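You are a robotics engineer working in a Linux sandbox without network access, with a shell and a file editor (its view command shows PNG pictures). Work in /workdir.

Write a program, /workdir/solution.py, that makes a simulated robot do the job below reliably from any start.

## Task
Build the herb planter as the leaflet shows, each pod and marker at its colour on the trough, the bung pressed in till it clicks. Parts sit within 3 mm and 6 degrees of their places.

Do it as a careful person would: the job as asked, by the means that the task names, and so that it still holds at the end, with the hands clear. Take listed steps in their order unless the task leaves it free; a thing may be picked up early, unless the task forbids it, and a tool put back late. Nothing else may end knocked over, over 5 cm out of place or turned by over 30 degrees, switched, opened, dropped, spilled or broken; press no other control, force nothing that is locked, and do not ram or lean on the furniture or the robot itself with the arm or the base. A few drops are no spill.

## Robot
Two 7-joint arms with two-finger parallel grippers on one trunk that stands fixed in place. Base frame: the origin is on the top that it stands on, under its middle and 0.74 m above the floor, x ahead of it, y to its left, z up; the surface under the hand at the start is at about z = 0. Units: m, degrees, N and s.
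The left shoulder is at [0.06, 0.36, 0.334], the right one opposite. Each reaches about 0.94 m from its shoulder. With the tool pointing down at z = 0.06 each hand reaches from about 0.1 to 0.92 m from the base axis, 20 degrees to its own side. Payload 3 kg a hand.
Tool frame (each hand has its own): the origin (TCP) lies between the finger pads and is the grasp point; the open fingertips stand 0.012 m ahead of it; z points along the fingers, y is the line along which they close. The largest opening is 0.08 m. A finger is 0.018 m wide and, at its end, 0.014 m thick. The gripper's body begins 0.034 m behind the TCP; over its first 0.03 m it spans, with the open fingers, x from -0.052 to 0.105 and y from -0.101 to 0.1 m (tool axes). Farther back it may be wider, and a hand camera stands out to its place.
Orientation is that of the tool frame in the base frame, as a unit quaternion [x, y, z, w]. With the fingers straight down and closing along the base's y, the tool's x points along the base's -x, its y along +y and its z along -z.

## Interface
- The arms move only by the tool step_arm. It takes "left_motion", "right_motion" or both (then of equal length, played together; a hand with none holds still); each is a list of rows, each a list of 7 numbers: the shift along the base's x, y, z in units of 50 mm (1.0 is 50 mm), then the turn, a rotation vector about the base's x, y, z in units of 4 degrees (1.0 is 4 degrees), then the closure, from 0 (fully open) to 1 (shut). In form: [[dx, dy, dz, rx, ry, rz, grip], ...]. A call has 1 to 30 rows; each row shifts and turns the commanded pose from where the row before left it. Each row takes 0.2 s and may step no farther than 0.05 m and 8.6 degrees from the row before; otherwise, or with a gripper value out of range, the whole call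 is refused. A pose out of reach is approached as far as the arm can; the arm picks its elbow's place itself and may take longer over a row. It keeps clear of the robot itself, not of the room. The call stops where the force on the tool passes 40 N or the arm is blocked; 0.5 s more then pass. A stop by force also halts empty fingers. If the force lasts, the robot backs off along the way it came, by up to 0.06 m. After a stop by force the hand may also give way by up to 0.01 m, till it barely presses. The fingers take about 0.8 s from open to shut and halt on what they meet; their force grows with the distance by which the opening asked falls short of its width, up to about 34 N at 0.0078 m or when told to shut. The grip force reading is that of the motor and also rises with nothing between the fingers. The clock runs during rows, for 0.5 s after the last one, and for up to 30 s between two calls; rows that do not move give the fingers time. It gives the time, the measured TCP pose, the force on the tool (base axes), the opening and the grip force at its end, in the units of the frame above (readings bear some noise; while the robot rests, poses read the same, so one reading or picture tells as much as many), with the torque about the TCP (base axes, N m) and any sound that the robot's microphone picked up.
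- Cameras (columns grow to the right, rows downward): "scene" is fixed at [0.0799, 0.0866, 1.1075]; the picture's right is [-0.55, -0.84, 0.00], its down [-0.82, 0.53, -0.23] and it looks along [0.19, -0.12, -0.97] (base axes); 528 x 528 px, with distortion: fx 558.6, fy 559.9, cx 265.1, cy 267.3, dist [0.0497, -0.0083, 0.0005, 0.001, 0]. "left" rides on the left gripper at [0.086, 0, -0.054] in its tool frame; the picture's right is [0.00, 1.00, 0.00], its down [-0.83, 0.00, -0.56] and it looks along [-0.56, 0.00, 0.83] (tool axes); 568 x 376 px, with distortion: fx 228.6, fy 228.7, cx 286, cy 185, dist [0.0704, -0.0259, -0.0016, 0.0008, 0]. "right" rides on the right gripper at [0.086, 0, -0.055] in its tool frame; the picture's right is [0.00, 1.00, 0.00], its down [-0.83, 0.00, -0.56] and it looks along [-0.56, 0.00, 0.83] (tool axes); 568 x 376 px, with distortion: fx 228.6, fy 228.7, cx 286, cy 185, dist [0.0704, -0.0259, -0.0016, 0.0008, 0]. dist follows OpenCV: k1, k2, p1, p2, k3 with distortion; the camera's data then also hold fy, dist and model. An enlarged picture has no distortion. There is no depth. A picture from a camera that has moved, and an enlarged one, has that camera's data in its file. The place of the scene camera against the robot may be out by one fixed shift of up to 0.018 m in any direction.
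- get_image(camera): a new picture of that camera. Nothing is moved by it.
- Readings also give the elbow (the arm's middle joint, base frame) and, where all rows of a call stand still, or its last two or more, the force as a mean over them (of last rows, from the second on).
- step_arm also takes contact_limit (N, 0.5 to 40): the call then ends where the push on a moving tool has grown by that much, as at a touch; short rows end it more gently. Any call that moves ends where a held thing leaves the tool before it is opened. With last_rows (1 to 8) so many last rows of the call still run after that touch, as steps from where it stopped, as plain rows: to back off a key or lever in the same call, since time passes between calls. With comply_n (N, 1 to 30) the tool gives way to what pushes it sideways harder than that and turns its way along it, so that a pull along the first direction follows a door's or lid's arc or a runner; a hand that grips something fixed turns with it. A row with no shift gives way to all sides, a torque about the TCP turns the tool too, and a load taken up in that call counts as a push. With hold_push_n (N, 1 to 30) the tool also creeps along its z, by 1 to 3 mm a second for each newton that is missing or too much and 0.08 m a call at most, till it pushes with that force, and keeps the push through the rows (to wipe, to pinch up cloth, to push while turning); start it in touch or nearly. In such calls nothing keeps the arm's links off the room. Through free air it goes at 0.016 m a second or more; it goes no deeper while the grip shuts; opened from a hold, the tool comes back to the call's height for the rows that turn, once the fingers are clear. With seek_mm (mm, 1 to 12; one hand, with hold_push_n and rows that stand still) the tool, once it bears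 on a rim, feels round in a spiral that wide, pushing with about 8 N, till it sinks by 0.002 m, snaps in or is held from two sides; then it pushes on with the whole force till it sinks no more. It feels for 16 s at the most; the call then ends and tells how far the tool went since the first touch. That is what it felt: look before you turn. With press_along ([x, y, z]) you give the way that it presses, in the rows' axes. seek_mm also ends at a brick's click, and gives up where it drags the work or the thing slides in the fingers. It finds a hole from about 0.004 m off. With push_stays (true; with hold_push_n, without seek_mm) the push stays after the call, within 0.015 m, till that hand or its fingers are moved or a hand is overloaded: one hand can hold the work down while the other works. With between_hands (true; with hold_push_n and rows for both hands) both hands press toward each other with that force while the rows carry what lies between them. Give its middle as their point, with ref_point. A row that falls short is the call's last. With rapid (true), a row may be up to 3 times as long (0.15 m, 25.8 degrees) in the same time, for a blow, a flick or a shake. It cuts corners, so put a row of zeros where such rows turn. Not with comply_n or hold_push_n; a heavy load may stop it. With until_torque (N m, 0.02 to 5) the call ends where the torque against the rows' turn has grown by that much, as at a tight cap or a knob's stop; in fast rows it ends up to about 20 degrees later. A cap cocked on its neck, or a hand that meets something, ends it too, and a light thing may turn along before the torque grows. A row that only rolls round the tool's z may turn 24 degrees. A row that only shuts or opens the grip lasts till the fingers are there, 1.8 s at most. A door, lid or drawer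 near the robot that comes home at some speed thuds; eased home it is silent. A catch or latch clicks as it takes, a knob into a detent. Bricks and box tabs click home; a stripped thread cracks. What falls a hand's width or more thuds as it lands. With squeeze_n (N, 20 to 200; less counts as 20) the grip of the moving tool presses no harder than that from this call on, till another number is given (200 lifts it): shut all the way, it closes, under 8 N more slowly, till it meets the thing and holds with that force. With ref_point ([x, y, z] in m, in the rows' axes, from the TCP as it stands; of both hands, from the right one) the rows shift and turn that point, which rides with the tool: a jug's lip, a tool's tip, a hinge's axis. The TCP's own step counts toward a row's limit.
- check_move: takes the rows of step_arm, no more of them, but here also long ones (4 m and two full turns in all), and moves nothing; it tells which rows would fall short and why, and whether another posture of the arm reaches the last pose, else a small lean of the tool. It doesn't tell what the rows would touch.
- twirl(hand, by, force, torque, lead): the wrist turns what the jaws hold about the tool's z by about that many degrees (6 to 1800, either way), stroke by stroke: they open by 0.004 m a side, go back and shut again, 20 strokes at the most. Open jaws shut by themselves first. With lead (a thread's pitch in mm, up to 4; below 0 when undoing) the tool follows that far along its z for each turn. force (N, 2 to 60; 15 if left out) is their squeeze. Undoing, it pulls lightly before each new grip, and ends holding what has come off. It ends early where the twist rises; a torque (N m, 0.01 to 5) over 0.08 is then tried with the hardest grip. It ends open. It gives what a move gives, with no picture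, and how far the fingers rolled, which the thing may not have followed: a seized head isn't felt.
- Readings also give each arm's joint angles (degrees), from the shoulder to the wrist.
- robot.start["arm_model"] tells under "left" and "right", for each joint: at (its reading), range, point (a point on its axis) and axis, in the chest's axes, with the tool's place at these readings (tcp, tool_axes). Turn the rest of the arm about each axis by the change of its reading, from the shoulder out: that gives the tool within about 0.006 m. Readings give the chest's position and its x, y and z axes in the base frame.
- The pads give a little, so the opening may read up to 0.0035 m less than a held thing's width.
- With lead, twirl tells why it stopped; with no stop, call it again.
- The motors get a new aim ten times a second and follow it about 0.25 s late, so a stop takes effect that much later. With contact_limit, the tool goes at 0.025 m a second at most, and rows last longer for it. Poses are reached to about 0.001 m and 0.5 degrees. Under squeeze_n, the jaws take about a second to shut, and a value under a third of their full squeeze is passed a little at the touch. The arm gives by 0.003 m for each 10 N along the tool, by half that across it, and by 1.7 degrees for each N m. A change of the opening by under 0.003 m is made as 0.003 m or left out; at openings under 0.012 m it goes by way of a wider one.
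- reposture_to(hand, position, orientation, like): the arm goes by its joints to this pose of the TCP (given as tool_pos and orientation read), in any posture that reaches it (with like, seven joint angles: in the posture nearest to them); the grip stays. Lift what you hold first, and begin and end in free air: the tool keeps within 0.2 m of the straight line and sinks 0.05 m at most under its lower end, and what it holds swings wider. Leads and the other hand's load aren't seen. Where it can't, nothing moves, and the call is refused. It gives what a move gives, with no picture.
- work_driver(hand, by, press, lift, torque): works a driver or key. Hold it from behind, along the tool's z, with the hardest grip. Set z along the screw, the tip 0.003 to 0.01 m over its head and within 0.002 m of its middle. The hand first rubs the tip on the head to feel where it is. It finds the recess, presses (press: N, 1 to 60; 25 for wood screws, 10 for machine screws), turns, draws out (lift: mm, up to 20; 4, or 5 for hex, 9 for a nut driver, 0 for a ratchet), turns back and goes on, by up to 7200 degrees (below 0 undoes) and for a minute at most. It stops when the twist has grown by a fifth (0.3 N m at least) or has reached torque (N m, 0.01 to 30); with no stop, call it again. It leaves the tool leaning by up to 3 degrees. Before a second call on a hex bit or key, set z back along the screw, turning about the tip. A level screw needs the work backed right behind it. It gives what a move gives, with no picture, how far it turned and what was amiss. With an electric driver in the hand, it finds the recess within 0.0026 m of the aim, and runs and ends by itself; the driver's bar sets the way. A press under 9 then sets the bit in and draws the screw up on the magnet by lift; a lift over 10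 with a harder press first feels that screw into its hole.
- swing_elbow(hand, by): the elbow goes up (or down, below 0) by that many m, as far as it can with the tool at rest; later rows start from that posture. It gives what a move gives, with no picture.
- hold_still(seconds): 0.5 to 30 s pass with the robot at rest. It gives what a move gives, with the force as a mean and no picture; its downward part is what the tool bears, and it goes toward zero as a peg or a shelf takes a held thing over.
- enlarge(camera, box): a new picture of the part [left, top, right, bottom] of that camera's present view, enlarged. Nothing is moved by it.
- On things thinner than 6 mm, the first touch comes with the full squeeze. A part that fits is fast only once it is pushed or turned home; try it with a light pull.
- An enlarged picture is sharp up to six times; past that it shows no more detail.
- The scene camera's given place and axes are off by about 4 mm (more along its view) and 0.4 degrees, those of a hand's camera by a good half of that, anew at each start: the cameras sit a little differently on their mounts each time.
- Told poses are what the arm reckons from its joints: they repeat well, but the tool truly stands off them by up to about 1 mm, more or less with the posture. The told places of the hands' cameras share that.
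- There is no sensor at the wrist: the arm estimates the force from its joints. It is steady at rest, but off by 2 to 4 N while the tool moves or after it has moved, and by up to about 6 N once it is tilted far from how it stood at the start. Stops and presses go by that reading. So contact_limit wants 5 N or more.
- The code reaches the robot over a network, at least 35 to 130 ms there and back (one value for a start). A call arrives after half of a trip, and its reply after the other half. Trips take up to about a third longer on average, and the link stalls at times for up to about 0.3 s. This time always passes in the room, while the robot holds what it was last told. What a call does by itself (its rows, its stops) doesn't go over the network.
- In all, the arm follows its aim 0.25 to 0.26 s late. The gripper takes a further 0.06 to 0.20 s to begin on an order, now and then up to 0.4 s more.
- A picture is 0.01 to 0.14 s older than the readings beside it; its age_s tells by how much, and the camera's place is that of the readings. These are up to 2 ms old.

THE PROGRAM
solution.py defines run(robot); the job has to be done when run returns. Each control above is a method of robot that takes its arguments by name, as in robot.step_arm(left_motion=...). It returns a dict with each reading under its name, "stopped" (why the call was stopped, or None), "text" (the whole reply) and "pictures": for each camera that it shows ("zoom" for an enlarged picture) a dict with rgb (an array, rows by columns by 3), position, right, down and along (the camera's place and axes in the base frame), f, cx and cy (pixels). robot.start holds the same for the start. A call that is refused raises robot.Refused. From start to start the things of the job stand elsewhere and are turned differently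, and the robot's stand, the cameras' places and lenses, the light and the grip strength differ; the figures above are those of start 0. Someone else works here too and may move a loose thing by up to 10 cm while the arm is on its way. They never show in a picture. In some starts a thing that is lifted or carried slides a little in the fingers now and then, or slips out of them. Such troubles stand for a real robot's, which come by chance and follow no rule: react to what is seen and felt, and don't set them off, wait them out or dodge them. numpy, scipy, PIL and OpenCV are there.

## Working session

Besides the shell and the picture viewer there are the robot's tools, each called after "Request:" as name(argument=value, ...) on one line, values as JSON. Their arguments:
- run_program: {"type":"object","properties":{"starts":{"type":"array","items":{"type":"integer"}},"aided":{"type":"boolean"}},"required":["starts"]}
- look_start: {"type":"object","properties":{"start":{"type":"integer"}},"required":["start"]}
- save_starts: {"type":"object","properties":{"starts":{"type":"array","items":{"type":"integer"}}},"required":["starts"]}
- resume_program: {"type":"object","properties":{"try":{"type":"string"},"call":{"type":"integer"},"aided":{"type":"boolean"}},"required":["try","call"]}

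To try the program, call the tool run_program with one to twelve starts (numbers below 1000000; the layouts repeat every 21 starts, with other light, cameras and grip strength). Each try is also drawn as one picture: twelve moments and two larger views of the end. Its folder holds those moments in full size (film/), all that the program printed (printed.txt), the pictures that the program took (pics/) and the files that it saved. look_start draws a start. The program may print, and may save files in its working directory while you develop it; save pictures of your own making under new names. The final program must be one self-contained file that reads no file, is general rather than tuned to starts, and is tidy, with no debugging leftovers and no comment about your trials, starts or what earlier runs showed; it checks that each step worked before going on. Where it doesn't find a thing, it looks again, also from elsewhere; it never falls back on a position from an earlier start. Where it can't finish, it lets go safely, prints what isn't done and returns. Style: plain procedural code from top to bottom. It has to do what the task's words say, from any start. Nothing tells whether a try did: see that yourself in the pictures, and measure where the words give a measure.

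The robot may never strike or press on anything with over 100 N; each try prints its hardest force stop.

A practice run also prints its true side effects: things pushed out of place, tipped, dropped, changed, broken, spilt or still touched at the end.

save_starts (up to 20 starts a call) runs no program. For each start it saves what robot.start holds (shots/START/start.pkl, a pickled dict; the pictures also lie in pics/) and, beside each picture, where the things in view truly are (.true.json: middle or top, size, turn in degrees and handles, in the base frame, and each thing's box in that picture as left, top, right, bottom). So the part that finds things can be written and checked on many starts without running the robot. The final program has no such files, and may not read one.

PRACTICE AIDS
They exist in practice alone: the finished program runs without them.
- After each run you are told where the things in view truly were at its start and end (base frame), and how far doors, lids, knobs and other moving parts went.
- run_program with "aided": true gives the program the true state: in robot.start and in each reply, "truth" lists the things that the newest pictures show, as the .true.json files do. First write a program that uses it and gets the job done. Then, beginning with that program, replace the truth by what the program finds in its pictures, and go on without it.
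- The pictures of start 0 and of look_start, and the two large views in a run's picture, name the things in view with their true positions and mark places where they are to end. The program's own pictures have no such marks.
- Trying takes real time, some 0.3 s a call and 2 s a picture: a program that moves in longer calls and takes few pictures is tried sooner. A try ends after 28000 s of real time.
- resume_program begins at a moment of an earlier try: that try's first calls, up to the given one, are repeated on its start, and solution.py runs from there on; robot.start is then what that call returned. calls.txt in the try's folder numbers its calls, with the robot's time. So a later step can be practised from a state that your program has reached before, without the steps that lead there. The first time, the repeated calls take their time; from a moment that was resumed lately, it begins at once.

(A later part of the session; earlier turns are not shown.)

View /workdir/dev/v.png

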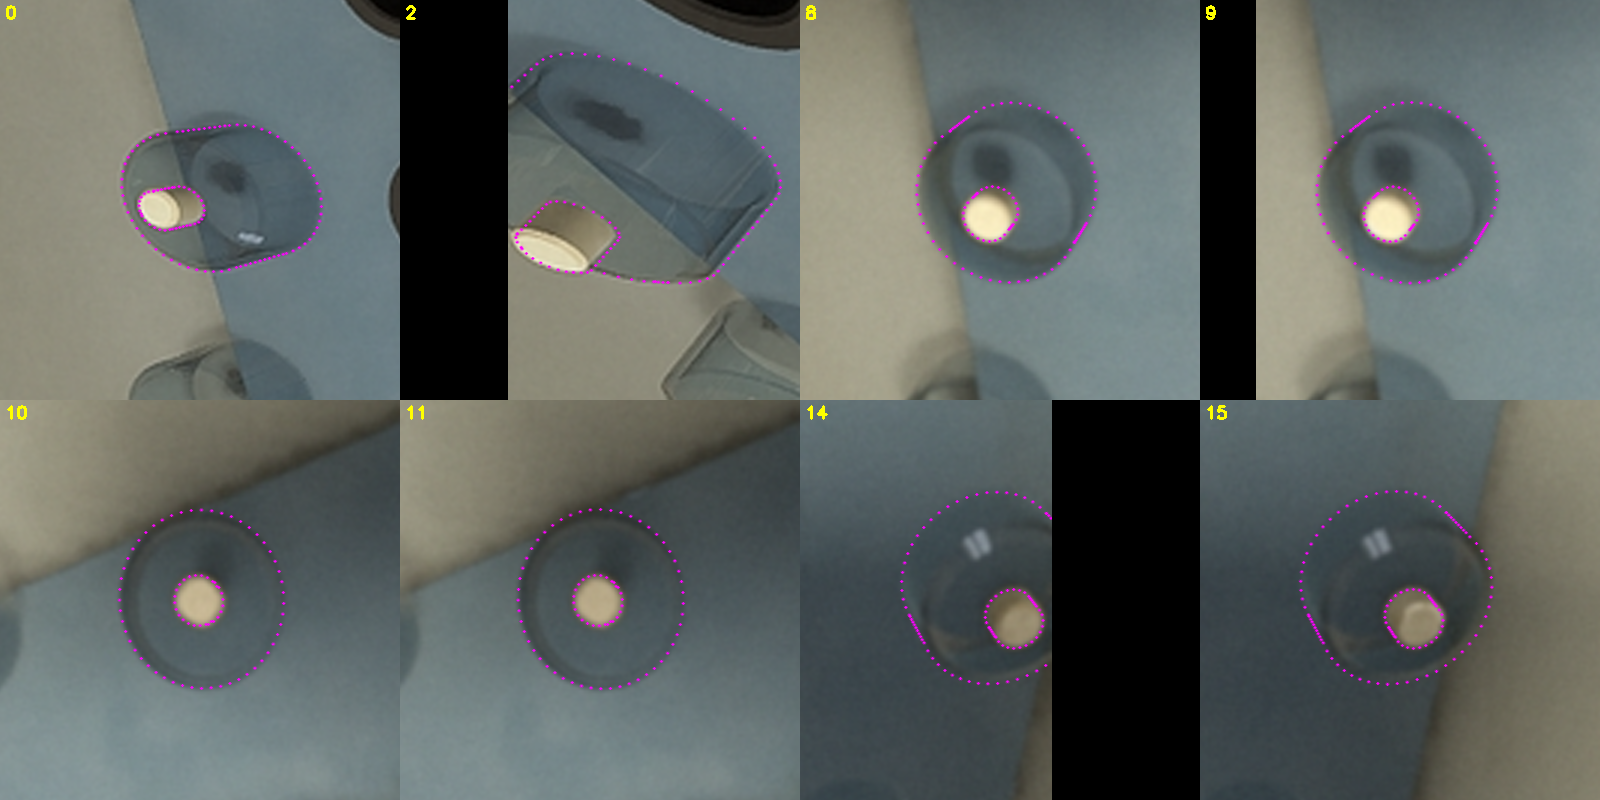

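```bash
cd /workdir; ls src dev; wc -l src/*; cat dev/build.sh; cat src/00_head.py src/10_math.py src/20_parts.py
```

```text
dev:
b1.py
b2.py
bounds.pkl
build.sh
c1.py
c2.py
c3.py
cases.pkl
cols.pkl
d1.py
d2.py
dims.py
e1.py
e2.py
e3.py
e4.py
e40.py
e41.py
e5.py
e6.py
e7.py
e8.py
ed.py
f1.py
f2.py
f3.py
f4.py
f5.py
f6.py
f7.py
fits.pkl
g1.py
g2.py
g3.py
g4.py
g5.py
g6.py
g7.py
g8.py
h1.py
h2.py
k5.py
k6.py
k7.py
kind.py
lib.py
m1.py
m10.py
m2.py
m3.py
m4.py
m5.py
m6.py
m7.py
m8.py
m9.py
meas.py
mont.py
mont0.png
mont1.png
mont2.png
o1.txt
o2.txt
ov.py
ov2.py
p1.py
p10.py
p11.py
p12.py
p2.py
p3.py
p4.py
p5.py
p6.py
p7.py
p8.py
p9.py
pa.txt
pall.sh
pb.txt
q1.py
q2.py
q3.py
r.py
resume.py
s1.py
s2.py
s2_030_start10.pkl
s2_030_start16.pkl
s2_031_start15.pkl
s2_031_start19.pkl
s3.py
s4.py
s5.py
s6.py
s7.py
show.py
sol_027.py
src_v0
src_v1
src_v2
src_v3
src_v4
sum.sh
sv.py
t1.py
t2.py
tail.py
v.png
v1.png
v2.png
world0.pkl
world1.pkl
world11.pkl
world12.pkl
world14.pkl
world17.pkl
world3.pkl
world4.pkl
world5.pkl
world6.pkl
world8.pkl
world9.pkl
x1.py
x2.py
x3.py
xlib.py

src:
00_head.py
10_math.py
20_parts.py
25_scene.py
30_kin.py
32_clear.py
40_move.py
50_cam.py
55_colour.py
60_fit.py
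65_find.py
70_plan.py
75_survey.py
80_handle.py
90_run.py
     7 src/00_head.py
   154 src/10_math.py
   130 src/20_parts.py
    97 src/25_scene.py
    81 src/30_kin.py
   133 src/32_clear.py
   169 src/40_move.py
    90 src/50_cam.py
    72 src/55_colour.py
   224 src/60_fit.py
   256 src/65_find.py
   269 src/70_plan.py
   116 src/75_survey.py
   320 src/80_handle.py
   106 src/90_run.py
  2224 total
#!/bin/bash
# usage: build.sh [extra files]  -> solution.py
cd /workdir
python3 - "$@" <<'P'
import glob,sys
s='\n\n'.join(open(f).read() for f in sorted(glob.glob('src/*.py')))
for f in sys.argv[1:]: s+=open(f).read()
open('solution.py','w').write(s)
compile(s,'solution.py','exec'); print(len(s.splitlines()),'lines')
P
"""Builds the herb planter with two arms. Lengths are in mm and angles in degrees throughout."""
from functools import lru_cache
from itertools import islice

import cv2
import numpy as np
from scipy.spatial.transform import Rotation
# ---------------------------------------------------------------- small geometry

UP = np.array([0.0, 0.0, 1.0])
DOWN = np.diag([-1.0, 1.0, -1.0])


def unit(v):
    v = np.asarray(v, float)
    return v / np.maximum(np.linalg.norm(v, axis=-1, keepdims=True), 1e-12)


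def rot(axis, degrees):
    """Rotation matrices about the axis 0, 1 or 2."""
    a = np.radians(np.asarray(degrees, float))
    m = np.zeros(a.shape + (3, 3))
    i, j = (axis + 1) % 3, (axis + 2) % 3
    m[..., axis, axis] = 1
    m[..., i, i] = m[..., j, j] = np.cos(a)
    m[..., j, i] = np.sin(a)
    m[..., i, j] = -np.sin(a)
    return m


def turn(vector):
    return Rotation.from_rotvec(vector, degrees=True).as_matrix()


def turn_between(start, end):
    return Rotation.from_matrix(end[:3, :3] @ start[:3, :3].T).as_rotvec(degrees=True)


def frame(place=(0, 0, 0), axes=np.eye(3)):
    """4 x 4 poses from places and axes."""
    place, axes = np.asarray(place, float), np.asarray(axes, float)
    pose = np.zeros(np.broadcast_shapes(place.shape[:-1], axes.shape[:-2]) + (4, 4))
    pose[..., :3, :3], pose[..., :3, 3], pose[..., 3, 3] = axes, place, 1
    return pose


def inverse(pose):
    back = np.swapaxes(pose[..., :3, :3], -1, -2)
    return frame(-(back @ pose[..., :3, 3:])[..., 0], back)


def trued(pose):
    """The same pose without the rounding errors that pile up in its axes."""
    return frame(pose[:3, 3], Rotation.from_matrix(pose[:3, :3]).as_matrix())


def carry(pose, points):
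    """Points given in a frame, expressed outside it."""
    points = np.asarray(points, float)
    if pose.ndim == 2:
        return points @ pose[:3, :3].T + pose[:3, 3]
    return points @ np.swapaxes(pose[..., :3, :3], -1, -2) + pose[..., None, :3, 3]


def shifted(pose, by):
    pose = pose.copy()
    pose[..., :3, 3] += by
    return pose


def tip_onto(start, end):
    """The least rotation that takes one direction to another."""
    start, end = unit(start), unit(end)
    axis = np.cross(start, end)
    if np.linalg.norm(axis) < 1e-9:
        axis = np.cross(start, [0.8, 0.6, 0.01])
    return turn(unit(axis) * angle(start, end))


def angle(a, b):
    return np.degrees(np.arccos(np.clip((unit(a) * unit(b)).sum(-1), -1, 1)))


def heading(direction):
    return np.degrees(np.arctan2(direction[1], direction[0]))


def wrapped(degrees):
    return (degrees + 180) % 360 - 180


def box(low, high):
    low, high = np.array(low, float), np.array(high, float)
    return 'box', frame((low + high) / 2), (high - low) / 2


def drum(radius, bottom, top, x=0, y=0, top_radius=None):
    return 'drum', frame([x, y, (bottom + top) / 2]), np.array([radius, top_radius or radius, (top - bottom) / 2])


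def placed(pose, solids):
    return [(shape, pose @ at, size) for shape, at, size in solids]


def distance(solids, points, cap=1000.0):
    """Signed distance from points to the nearest of some boxes and drums, up to a cap."""
    flat = points.reshape(-1, 3).astype(np.float32)
    best = np.full(len(flat), cap, np.float32)
    columns = np.ascontiguousarray(flat.T)
    low, high = columns.min(1), columns.max(1)
    for shape, at, size in solids:
        reach = np.abs(at[:3, :3]) @ (size if shape == 'box' else [size[:2].max(), size[:2].max(), size[2]]) + cap
        if (at[:3, 3] - reach > high).any() or (at[:3, 3] + reach < low).any():
            continue
        near = np.abs(columns[0] - np.float32(at[0, 3])) < reach[0]
        near &= np.abs(columns[1] - np.float32(at[1, 3])) < reach[1]
        near &= np.abs(columns[2] - np.float32(at[2, 3])) < reach[2]
        index = np.flatnonzero(near)
        x, y, z = at[:3, :3].T @ (columns[:, index] - at[:3, 3:])
        if shape == 'drum':
            over = np.array([np.hypot(x, y) - np.interp(z, [-size[2], size[2]], size[:2]), np.abs(z) - size[2]])
        else:
            over = np.abs([x, y, z]) - size[:, None]
        gap = np.sqrt((np.maximum(over, 0) ** 2).sum(0)) + np.minimum(over.max(0), 0)
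        best[index] = np.minimum(best[index], gap)
    return best.reshape(points.shape[:-1])


def ray_entry(solid, eye, directions):
    """How far rays go before they enter a solid; infinite where they miss it."""
    shape, at, size = solid
    start, way = (eye - at[:3, 3]) @ at[:3, :3], directions @ at[:3, :3] + 1e-12
    one, two = (-size - start) / way, (size - start) / way
    near, far = np.minimum(one, two), np.maximum(one, two)
    if shape == 'box':
        depth = near.max(1)
        return np.where((depth <= far.min(1)) & (depth > 0), depth, np.inf)
    slope = (size[1] - size[0]) / (2 * size[2])
    radius, growth = size[:2].mean() + slope * start[2], slope * way[:, 2]
    a, b = (way[:, :2] ** 2).sum(1) - growth ** 2, way[:, :2] @ start[:2] - radius * growth
    c = start[:2] @ start[:2] - radius ** 2
    near, far, square = near[:, 2], far[:, 2], b * b - a * c
    side = (-b - np.sqrt(np.abs(square))) / (a + 1e-15)
    depth = np.where(a * near ** 2 + 2 * b * near + c <= 0, near,
                     np.where((square > 0) & (side >= near) & (side <= far), side, np.inf))
    return np.where(depth > 0, depth, np.inf)


def hidden(solids, eye, points):
    """Which points lie behind a solid, seen from the eye."""
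    ranges = np.linalg.norm(points - eye, axis=1)
    directions = (points - eye) / ranges[:, None]
    covered = np.zeros(len(points), bool)
    if len(solids) and len(points):
        centres = np.array([at[:3, 3] for _, at, _ in solids]) - eye
        along = np.clip(centres @ directions.T, 0, ranges)
        misses = (centres ** 2).sum(1)[:, None] - along * (2 * centres @ directions.T - along)
        for solid, miss in zip(solids, misses.min(1)):
            if miss < solid[2] @ solid[2]:
                covered |= ray_entry(solid, eye, directions) < ranges - 1
    return covered
# ---------------------------------------------------------------- the kit

HERBS = ('green', 'purple', 'yellow')
TOP = 72.0
MAT_TOP = 10.0
PITCH = 66.0
POST_PLACES = [(148, 8), (-148, 8)]


def slab(length, width, bottom, top, x=0, y=0):
    return box([x - length / 2, y - width / 2, bottom], [x + length / 2, y + width / 2, top])


def hole(radius, height, x=0, y=0):
    return 'mark', drum(radius, height - 0.02, height + 0.02, x, y)


# Each kind of part as coloured pieces, standing upright on its own origin. A mark is drawn on a face.
PIECES = {
    'trough': [('trough', slab(330, 105, TOP - 0.1, TOP)), ('mark', slab(200.7, 58.7, TOP, TOP + 0.02, 0, 8)),
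               hole(7.18, TOP, -148, 8), hole(7.18, TOP, 148, 8), hole(10.9, TOP, -121, -30), hole(10.07, TOP, 121, -30)]
    + [('mark', slab(12.5, 4.5, TOP, TOP + 0.02, k * PITCH, -39)) for k in (-1, 0, 1)],
    'plate': [('cream', slab(199.8, 57.6, 0, 15))] + [hole(21.4, z, k * PITCH) for k in (-1, 0, 1) for z in (0, 15)],
    'basket': [('black', drum(25.9, 47, 55)), ('black', drum(16.95, 0, 47, top_radius=21)),
               hole(19.45, 55)],
    'dome': [('cream', drum(8, 39, 51.6)), ('cream', drum(8, 51.6, 53, top_radius=6.5)), ('clear', drum(29.5, 0, 34)),
             ('clear', drum(29.5, 34, 39, top_radius=24))],
    'bung': [('orange', drum(13.75, 8, 19.6)), ('orange', drum(13.75, 19.6, 20.6, top_radius=12.75)),
             ('orange', drum(10.6, 1.5, 8)), ('orange', drum(9.1, 0, 1.5, top_radius=10.6))],
    'tube': [('teal', drum(7.2, 0, 84)), ('glass', drum(9.8, 0.3, 83.7))],
    'float': [('red', drum(6.3, 80.2, 100)), ('red', drum(4.1, 78, 80.2, top_radius=6.3)), ('red', drum(2.4, 22, 78)),
              ('white', drum(6.7, 1, 22)), ('white', drum(5.7, 0, 1, top_radius=6.7))],
    'post': [('wood', drum(7, 2, 158)), ('wood', drum(5.5, 0, 2, top_radius=7)), ('wood', drum(4, 158, 168.5)),
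             ('wood', drum(4, 168.5, 170, top_radius=2.7))],
    'bar': [('white', slab(330, 32, 0, 13)), ('mark', slab(240, 8, 13.4, 13.42))]
    + [hole(4.57, z, x) for x in (-148, 148) for z in (0, 13)],
    'leaflet': [('cream', slab(420, 0.2, 5, 315))],
}
for herb in HERBS:
    PIECES[herb + ' pod'] = [(herb, drum(17.4, 54, 62)), (herb, drum(17.4, 62, 63, top_radius=16.3)),
                             ('brown', drum(17.38, 43, 54)), ('brown', drum(13.6, 1, 43, top_radius=17.38)),
                             ('brown', drum(12.5, 0, 1, top_radius=13.6))]
    PIECES[herb + ' marker'] = [(herb, slab(33.8, 3.5, 16.25, 45.8)), (herb, slab(12, 3.5, 0.2, 16.25))]


def solids_of(kind):
    return [solid for colour, solid in PIECES[kind] if colour != 'mark']


@lru_cache(None)
def corners_of(kind):
    """The corners of the box that just holds a part."""
    halves = [(at[:3, 3], size if shape == 'box' else np.array([size[:2].max(), size[:2].max(), size[2]]))
              for shape, at, size in solids_of(kind)]
    ends = np.min([middle - half for middle, half in halves], 0), np.max([middle + half for middle, half in halves], 0)
    return np.array([[ends[i][0], ends[j][1], ends[k][2]] for i in (0, 1) for j in (0, 1) for k in (0, 1)])


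def middle_of(kind):
    return corners_of(kind).mean(0)


def span_of(kind):
    return np.ptp(corners_of(kind), axis=0).max()


# The mat, the stands of the lamp bar, the holders and what stands in them, in the frame of the trough as it is found.
GROUND = [box([-400, -141, -5], [385, 158, MAT_TOP])] + [slab(14, 24, 10, 48, u, 117.3) for u in (-125, 125)]
HOLDERS = ([drum(13, 10, 28, -290, 72), drum(13, 10, 28, -355, 72), drum(12, 10, 28, -355, -28), drum(15, 10, 28, -355, -93)]
           + [slab(42, 14, 10, 27, -290, v) for v in (2, -53, -108)] + [drum(22, 10, 19, -225, v) for v in (-92.5, -17.5, 57.5)])
HOLDER_PLACES = {'post': [(-290, 72, 10), (-355, 72, 10)], 'float': [(-355, -28, 10)], 'tube': [(-355, -93, 10)],
                 'marker': [(-290, v, 11) for v in (2, -53, -108)], 'bar': [(0, 117.3, 49)]}
TROUGH_WALLS = [box([-165, -52.5, 0], [165, -21.4, TOP]), box([-165, 37.4, 0], [165, 52.5, TOP]), slab(330, 105, 0, 18),
                box([-165, -52.5, 0], [-100.4, 52.5, TOP]), box([100.4, -52.5, 0], [165, 52.5, TOP])]

# Where each kind belongs on the trough (the height of its bottom) and the height of the rim that it has to pass.
SEAT_HEIGHTS = {'plate': (66, TOP), 'basket': (35, 81), 'pod': (39, 90), 'dome': (81, 102), 'marker': (56, TOP),
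                'bung': (64, TOP), 'tube': (18, TOP), 'float': (18, 102), 'post': (18, TOP), 'bar': (176, 188)}

# The tilts at which each kind can come to rest.
RESTS = {'trough': [0], 'plate': [0, 90], 'basket': [0, 80, 180], 'dome': [0, 90, 139], 'bung': [0, 61, 90, 180],
         'pod': [0, 84, 180], 'tube': [0, 90], 'float': [0, 90], 'post': [0, 90], 'bar': [0, 90, 180], 'marker': [0, 90]}


def family(kind):
    return kind.split()[-1]


def nearest_rest(kind, tilt):
    return min(RESTS[family(kind)], key=lambda rest: abs(rest - tilt))


def depth_of(kind):
    """How far a part goes down from the rim to its seat."""
    bottom, rim = SEAT_HEIGHTS[family(kind)]
    return rim - bottom


def is_round(kind):
    return solids_of(kind)[0][0] == 'drum'


@lru_cache(None)
def surface_of(kind, spacing=5.0):
    """Points all over a part's surface."""
    clouds = []
    for shape, at, size in solids_of(kind):
        steps = [np.linspace(-1, 1, int(2 * half / spacing) + 2) for half in size]
        if shape == 'box':
            cloud = np.stack(np.meshgrid(*steps), -1).reshape(-1, 3)
            cloud = cloud[np.abs(cloud).max(1) == 1] * size
        else:
            around = np.linspace(0, 2 * np.pi, 4 * int(1.5 * size[0] / spacing + 2), endpoint=False)
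            rings = [(np.interp(z, [-1, 1], size[:2]), z * size[2]) for z in steps[2]]
            rings += [(share * size[k], z * size[2]) for k, z in enumerate((-1, 1)) for share in (0.3, 0.65)]
            cloud = np.array([(r * np.cos(a), r * np.sin(a), z) for r, z in rings for a in around])
        clouds.append(carry(at, cloud))
    return np.vstack(clouds)


def tilt_of(pose):
    return angle(pose[..., :3, 2], UP)


def resting(kind, tilt, yaw, spot):
    """A part's pose with its middle over a spot and its lowest point at the spot's height."""
    axes = rot(2, yaw) @ rot(0, tilt)
    place = np.array(spot, float) - axes @ middle_of(kind)
    place[2] = spot[2] - (surface_of(kind) @ axes[2]).min()
    return frame(place, axes)
```

```bash
cd /workdir; cat src/80_handle.py
```

```text
# ---------------------------------------------------------------- taking and placing

GENTLE_GRIP, FIRM_GRIP = 20, 200
TOUCH = 7
LIGHT_PUSH = 10
BUNG_PUSHES = (30, 35, 40)
SHUT_TIPS = 12.8


def go_to(hand, joints):
    there = travel(hand, joints)
    play(hand, [np.zeros(6)] * (1 if there else 5))
    if not there:
        raise Setback('the %s arm found no free way' % hand)


def come_down(hand, tool, way, height, leeway=0):
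    """Lines the tool up with a pose where it is, then comes down along a way to a height over it, slowly at the end.
    Gives how far above that height it has ended, as after a touch; some leeway may be allowed for that."""
    start = aim_of(hand)
    above = max(height, (start[:3, 3] - tool[:3, 3]) @ way)
    stops = [start] + [shifted(tool, way * level) for level in (above, min(above, max(height, 7)), height)]
    rows = [row for one, two, stride in zip(stops, stops[1:], (5, 4.5, 1.5)) for row in rows_to(one, two, stride)]
    play(hand, rows + [np.zeros(6)], contact_limit=TOUCH + 2)
    miss = (tool_of(hand) - stops[-1])[:3, 3]
    if np.linalg.norm(miss - way * np.clip(miss @ way, 0, leeway)) > 3.2:
        now['missed'][hand].append(tool)
        raise Setback('the %s hand was held up on its way down' % hand)
    return miss @ way


def rise(hand):
    """Takes a hand, with what it holds, straight up until it is clear of everything; after a stop it starts anew."""
    for _ in range(3):
        scene = scene_for(hand)
        tools = np.array([shifted(tool_of(hand), height * UP) for height in range(0, 260, 10)])
        clear = ball_gap(scene['solids'], tools, scene['balls']) > 19
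        top = tools[clear.argmax() if clear.any() else 12]
        slow = shifted(tools[0], UP * min(18, top[2, 3] - tools[0][2, 3]))
        if clear[0] or not play(hand, rows_to(tools[0], slow, 6) + rows_to(slow, top, 15) + [np.zeros(6)]):
            return


def refit(views, part, spreads):
    """Corrects a loose part's pose from close views. One that stood square is taken to stand so still, unless they
    speak against it. If the last view should show the part and does not, it counts as lost."""
    kind, hiders = part['kind'], solids_around(part)
    if fit(views[-1:], kind, part['pose'], [[0.1] * 6], hiders)[2] < 20:
        return
    score, pose = rated(views, part, part['pose'], spreads)
    if score < SURE:
        other_score, other = best_rest(views, part, pose, (0, MAT_TOP, TOP))
        if other_score > max(SURE, 1.3 * score):
            score, pose = other_score, other
    score, pose = grounded(views, part, score, pose)
    if tilt_of(part['pose']) < 1 < tilt_of(pose):
        square = rated(views, part, part['pose'], [[*spread[:2], 1, 0.2, 0.2, spread[5]] for spread in spreads])
        if square[0] > LIKELY and not outdoes(views, kind, pose, square[1], hiders):
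            score, pose = square
    if min(score, fit(views[-1:], kind, pose, [[0.5] * 6], hiders, slack=0.5)[0]) < 0.8 * LIKELY:
        lose(part, 'is not where it was')
    part['pose'] = levelled(kind, pose)


def take(plan):
    """Looks at a part from above, then from nearer, grips it and lifts it."""
    part, hand, hold = plan['part'], plan['hand'], plan['hold']
    kind = part['kind']
    set_jaws(hand, hold['width'] + SPARE_OPENING)
    go_to(hand, plan['joints'])
    pose, way, views = plan['pose'], unit((plan['top'] - plan['tool'])[:3, 3]), []
    for height, spreads in ((24, [[6, 6, 2, 5, 5, 8], [2, 2, 1.5, 4, 4, 3]]), (0, [[1.5, 1.5, 1.5, 3, 3, 2]])):
        views.append(close_up(hand, box_of(part), 6 + height / 2))
        refit(views, part, spreads)
        pose = spun_like(kind, part['pose'], pose)
        tool = pose @ hold['tool']
        balls = np.vstack([PALM_BALLS, finger_balls(opening_of(hand))])
        if np.linalg.norm((tool - plan['tool'])[:3, 3]) > 12 or ball_gap(solids_around(part), tool, balls) < -1.5:
            raise Setback('the %s has to be taken another way' % kind)
        if come_down(hand, tool, way, height, hold['leeway']) > 0.8 and not height:
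            play(hand, [np.append(0.8 * way, np.zeros(3)), np.zeros(6)])
    set_jaws(hand, 0, squeeze_n=FIRM_GRIP if kind in ('plate', 'bar', 'post', 'bung') else GENTLE_GRIP)
    if not -4 < opening_of(hand) - hold['width'] < 2:
        set_jaws(hand, max(opening_of(hand), hold['width']) + SPARE_OPENING)
        now['missed'][hand].append(tool)
        raise Setback('the fingers did not close on the %s' % kind)
    in_hand = inverse(tool_of(hand)) @ pose
    in_hand[1, 3] -= carry(in_hand, hold['tool'][:3, 3])[1]
    part.update({'in hand': in_hand, 'gripped': in_hand, 'hold': hold, 'width': opening_of(hand),
                 'bound for': plan['goal']['step'], 'has stuck': False})
    now['held'][hand] = part
    rise(hand)


def look_in_hand(hand, views):
    """Measures how the part sits in the fingers: as it was gripped, unless the pictures show that it has slid or,
    beyond that, turned."""
    part, tool = now['held'][hand], tool_of(hand)
    kind, hiders, gripped = part['kind'], things_around(part), tool @ part['gripped']
    close = [0.8, 0.6, 0.8, 0.6, 0.5, 0.6]
    _, pose, _ = fit(views, kind, gripped, [close], hiders, tool, 0.15)
    for spreads in ([[2, 0.6, 3.5, 0.6, 0.5, 0.6], close], [[4, 1, 5, 2, 10, 3], [1.5, 0.6, 1.5, 1, 3, 1]]):
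        _, rival, _ = best_of([fit(views, kind, shifted(gripped, -drop * UP), spreads, hiders, tool, 0.15) for drop in (1, 6, 12)])
        if outdoes(views, kind, rival, pose, hiders):
            pose, part['gripped'] = rival, inverse(tool) @ rival
    part.update({'pose': pose, 'in hand': inverse(tool) @ pose})


def track_trough(views, part):
    """Corrects the trough's pose from close views round a part; tells whether they show it."""
    hiders = [solid for other in now['parts'] if other['pose'] is not None
              for solid in placed(other['pose'], solids_of(other['kind']))]
    pivot = frame([*part['pose'][:2, 3], TOP], now['trough'][:3, :3])
    spreads = [[3, 3, 1, 0.1, 0.1, 1], [0.7, 0.7, 0.7, 0.1, 0.1, 0.3]]
    score, pose, seen = fit(views, 'trough', now['trough'], spreads, hiders, pivot, 0.15)
    if score > LIKELY and seen > 12:
        set_trough(pose)
        return True
    return False


def look_at_trough(hand, views):
    """Gives how the trough's pose has changed, by some views or else by a wider one. If it has gone from its place,
    it is sought anew."""
    before, part = now['trough'], now['held'][hand]
    if not (track_trough(views, part) or track_trough([close_up(hand, carry(before, corners_of('trough')))], part)):
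        regain_trough(hand)
        raise Setback('the trough was not where it had been')
    return now['trough'] @ inverse(before)


def peer_past(hand):
    """Measures the trough from a little aside, for a held part that hides it; gives how it has changed."""
    aside = np.append(-55 * now['trough'][:3, 1], np.zeros(3))
    play(hand, [aside / 4] * 4 + [np.zeros(6)] * 2)
    change = look_at_trough(hand, [])
    play(hand, [-aside / 4] * 4 + [np.zeros(6)] * 2)
    return change


def line_up(hand, pose, step):
    """Looks at the held part and its seat, comes down to just over the rim, and looks again until the part stands
    square over it. Gives the part's pose at the seat as it is seen from there."""
    part = now['held'][hand]
    kind, planned = part['kind'], part['in hand']
    depth = depth_of(kind) if step else 0
    if step and kind == 'bar':
        pose = peer_past(hand) @ pose
    for look in range(4):
        views = [close_up(hand, box_of(part))]
        seat_shows = step and kind != 'bar'
        if seat_shows:
            views.append(close_up(hand, carry(pose, [(x, y, depth + z) for x in (-30, 30) for y in (-30, 30) for z in (0, 20)])))
        look_in_hand(hand, views)
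        if seat_shows:
            pose = look_at_trough(hand, views) @ pose
        if np.linalg.norm(turn_between(planned, part['in hand'])) > 6:
            raise Setback('the %s has turned in the fingers' % kind)
        pose = spun_like(kind, pose, part['pose'])
        askew = np.linalg.norm(turn_between(part['pose'], pose))
        if look and askew < 0.3 + 0.15 * look and np.linalg.norm((pose - part['pose'])[:2, 3]) < 2:
            break
        come_down(hand, pose @ inverse(part['in hand']), UP, depth + 5)
    return pose


def sink(hand, place):
    """Takes the TCP over a place, then down to it until it touches, slowly at both ends; gives how far short it is."""
    start = aim_of(hand)
    over = frame([*place[:2], start[2, 3]], start[:3, :3])
    way = max(0, start[2, 3] - place[2] + 1.5)
    stops = [shifted(over, -UP * depth) for depth in (0, min(9, way), max(min(9, way), way - 6), way)]
    rows = rows_to(start, over, 2)
    for upper, lower, stride in zip(stops, stops[1:], (1, 3.5, 1)):
        rows += rows_to(upper, lower, stride)
    play(hand, rows + [np.zeros(6)], contact_limit=TOUCH)
    return tool_of(hand)[2, 3] - place[2]


def insert(hand, place, short):
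    """Lowers the held part into its seat. Where it catches, it is pushed a little, and on the rim it feels round.
    One that stops well inside for a second time may have slid in the fingers, and is left for a look to judge."""
    part = now['held'][hand]
    kind, depth = part['kind'], depth_of(part['kind'])
    wanted, allowed = (depth - 2, depth - 2) if kind == 'bung' else (short + 1.5, short + max(2, depth / 7))
    if part['has stuck']:
        allowed = max(allowed, 0.4 * depth)
    left = sink(hand, place)
    if left > wanted:
        play(hand, [np.zeros(6)] * 6, hold_push_n=LIGHT_PUSH, press_along=[0, 0, -1])
        left = sink(hand, np.append(aim_of(hand)[:2, 3], place[2]))
    if left > allowed:
        play(hand, [np.zeros(6)] * 3, hold_push_n=LIGHT_PUSH, seek_mm=3, press_along=[0, 0, -1])
        left = sink(hand, np.append(aim_of(hand)[:2, 3], place[2]))
    if left > allowed:
        part['has stuck'] = True
        raise Setback('the %s stuck %.0f mm short of its seat' % (kind, left))


def let_go(hand):
    part = now['held'][hand]
    set_jaws(hand, part['width'] + SPARE_OPENING)
    now['held'][hand] = None
    rise(hand)
    part['pose'] = levelled(part['kind'], settled(part))


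def put(hand, goal):
    """Carries the held part over its goal, lines it up, lowers it until it sits, and lets go."""
    part, step = now['held'][hand], goal['step']
    kind = part['kind']
    holds = [{'tool': inverse(part['in hand']), 'width': part['width']}]
    if np.abs(carry(part['hold']['tool'] @ part['in hand'], corners_of(kind)) - corners_of(kind)).max() < 3:
        holds.append(part['hold'])
    chosen = next(filter(None, (stance(hand, part, ways_to_put(part, hold, goal), joints_of(hand)) for hold in holds)), None)
    if chosen is None:
        raise Setback('the %s cannot be put there as it is held' % kind)
    go_to(hand, chosen['joints'])
    short = chosen['pose'][2, 3] - seat_pose(step)[2, 3] if step else 0
    pose = line_up(hand, shifted(chosen['pose'], -short * UP), step)
    place = pose[:3, 3] - tool_of(hand)[:3, :3] @ part['in hand'][:3, 3]
    now['heard'], part['bound for'] = '', step
    if step:
        insert(hand, place, short)
    else:
        sink(hand, place)
    let_go(hand)
    part['shifts'] += 1
    if step:
        part.update(pose=levelled(kind, pose), seat=None if step['spare'] else step, checked=False)


def carry_to_spot(hand):
    """Takes the held part over a free spot, turning it only about the vertical."""
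    part = now['held'][hand]
    middle = box_of(part).mean(0)
    tools = [frame([*spot[:2], middle[2]], rot(2, yaw)) @ shifted(tool_of(hand), -middle)
             for spot in free_spots(part, 5) for yaw in range(0, 360, 30)]
    joints = best_posture(hand, tools) if tools else None
    if joints is not None:
        go_to(hand, joints)


def set_down(hand):
    """Frees a hand of its part on a free spot: in one of the ways that it can rest, or failing that as it is held."""
    part = now['held'][hand]
    for tilt in sorted(RESTS[family(part['kind'])], key=lambda rest: abs(rest - tilt_of(part['pose']))):
        for goal in resting_goals(part, tilt) if now['held'][hand] else []:
            if now['held'][hand]:
                attempt(put, hand, goal)
    if now['held'][hand]:
        attempt(carry_to_spot, hand)
    if now['held'][hand]:
        part['bound for'] = None
        sink(hand, tool_of(hand)[:3, 3] - UP * (box_of(part)[:, 2].min() + 5))
        let_go(hand)
        lose(part, 'has been set down as it was held')


def attempt(action, *arguments):
    """Gives an action's result, or None after a setback, from which the hands back off."""
    try:
        return action(*arguments)
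    except Setback as setback:
        print('Setback: %s.' % setback)
    for hand in HANDS:
        attempt(rise, hand)
    return None


def has_clicked():
    return 'snap' in now['heard'] or 'click' in now['heard']


def press_home(part, push):
    """Presses the bung with the shut fingertips until it clicks or, unheard, stands no higher than when it is home."""
    head = corners_of('bung')[-1, 2] + SHUT_TIPS
    ways = ways_to_take(part, {'tool': frame([0, 0, head + depth_of('bung') + 2], DOWN), 'width': -SPARE_OPENING})
    chosen = cheapest(dict(option, hand=hand) for hand in HANDS for option in [stance(hand, part, ways, joints_of(hand))] if option)
    if chosen is None:
        raise Setback('the bung cannot be reached')
    hand, home = chosen['hand'], np.append(chosen['tool'][:2, 3], SEAT_HEIGHTS['bung'][0] + head)
    set_jaws(hand, 0, squeeze_n=GENTLE_GRIP)
    go_to(hand, chosen['joints'])
    come_down(hand, chosen['tool'], UP, 3)
    sink(hand, home)
    play(hand, [[0, 0, -1, 0, 0, 0]] * 26, contact_limit=push)
    left = tool_of(hand)[2, 3] - home[2]
    rise(hand)
    if not has_clicked() and abs(left) > 1.5:
        raise Setback('the bung has not clicked home')
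    return True


def seated_pose(views, part):
    """How well some views show a part that has been put on its seat, and its pose there."""
    track_trough(views, part)
    kind, hiders = part['kind'], solids_around(part)
    seated = fit(views, kind, part['pose'], [[1.2, 1.2, 1.2, 1.5, 1.5, 1]], hiders)
    spreads = [[4, 4, 5, 7, 7, 2], [1.5, 1.5, 1.5, 2, 2, 1]]
    loose = best_of([fit(views, kind, shifted(part['pose'], height * UP), spreads, hiders) for height in (0, 7, 14)])
    score, pose, seen = loose if outdoes(views, kind, loose[1], seated[1], hiders) else seated
    return score * min(1, seen / 20), pose


def confirm(part):
    """Checks in a picture that a part sits at its seat, and in case of doubt from other sides."""
    hands = sorted(HANDS, key=lambda hand: np.linalg.norm((tool_of(hand) - part['pose'])[:3, 3]))
    score, pose = seated_pose([close_up(hands[0], box_of(part), 25)], part)
    views, more = [], views_round(part, hands)
    for count in range(3):
        if score > SURE and sits_at(part['seat'], pose) and (count > 1 or not part['has stuck']):
            return
        views += islice(more, 1)
        score, pose = seated_pose(views, part)
    if score < (SURE + LIKELY) / 2:
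        lose(part, 'does not show at its seat')
    if not sits_at(part['seat'], pose):
        part.update(pose=levelled(part['kind'], pose), seat=None)
        raise Setback('the %s does not sit right' % part['kind'])
```

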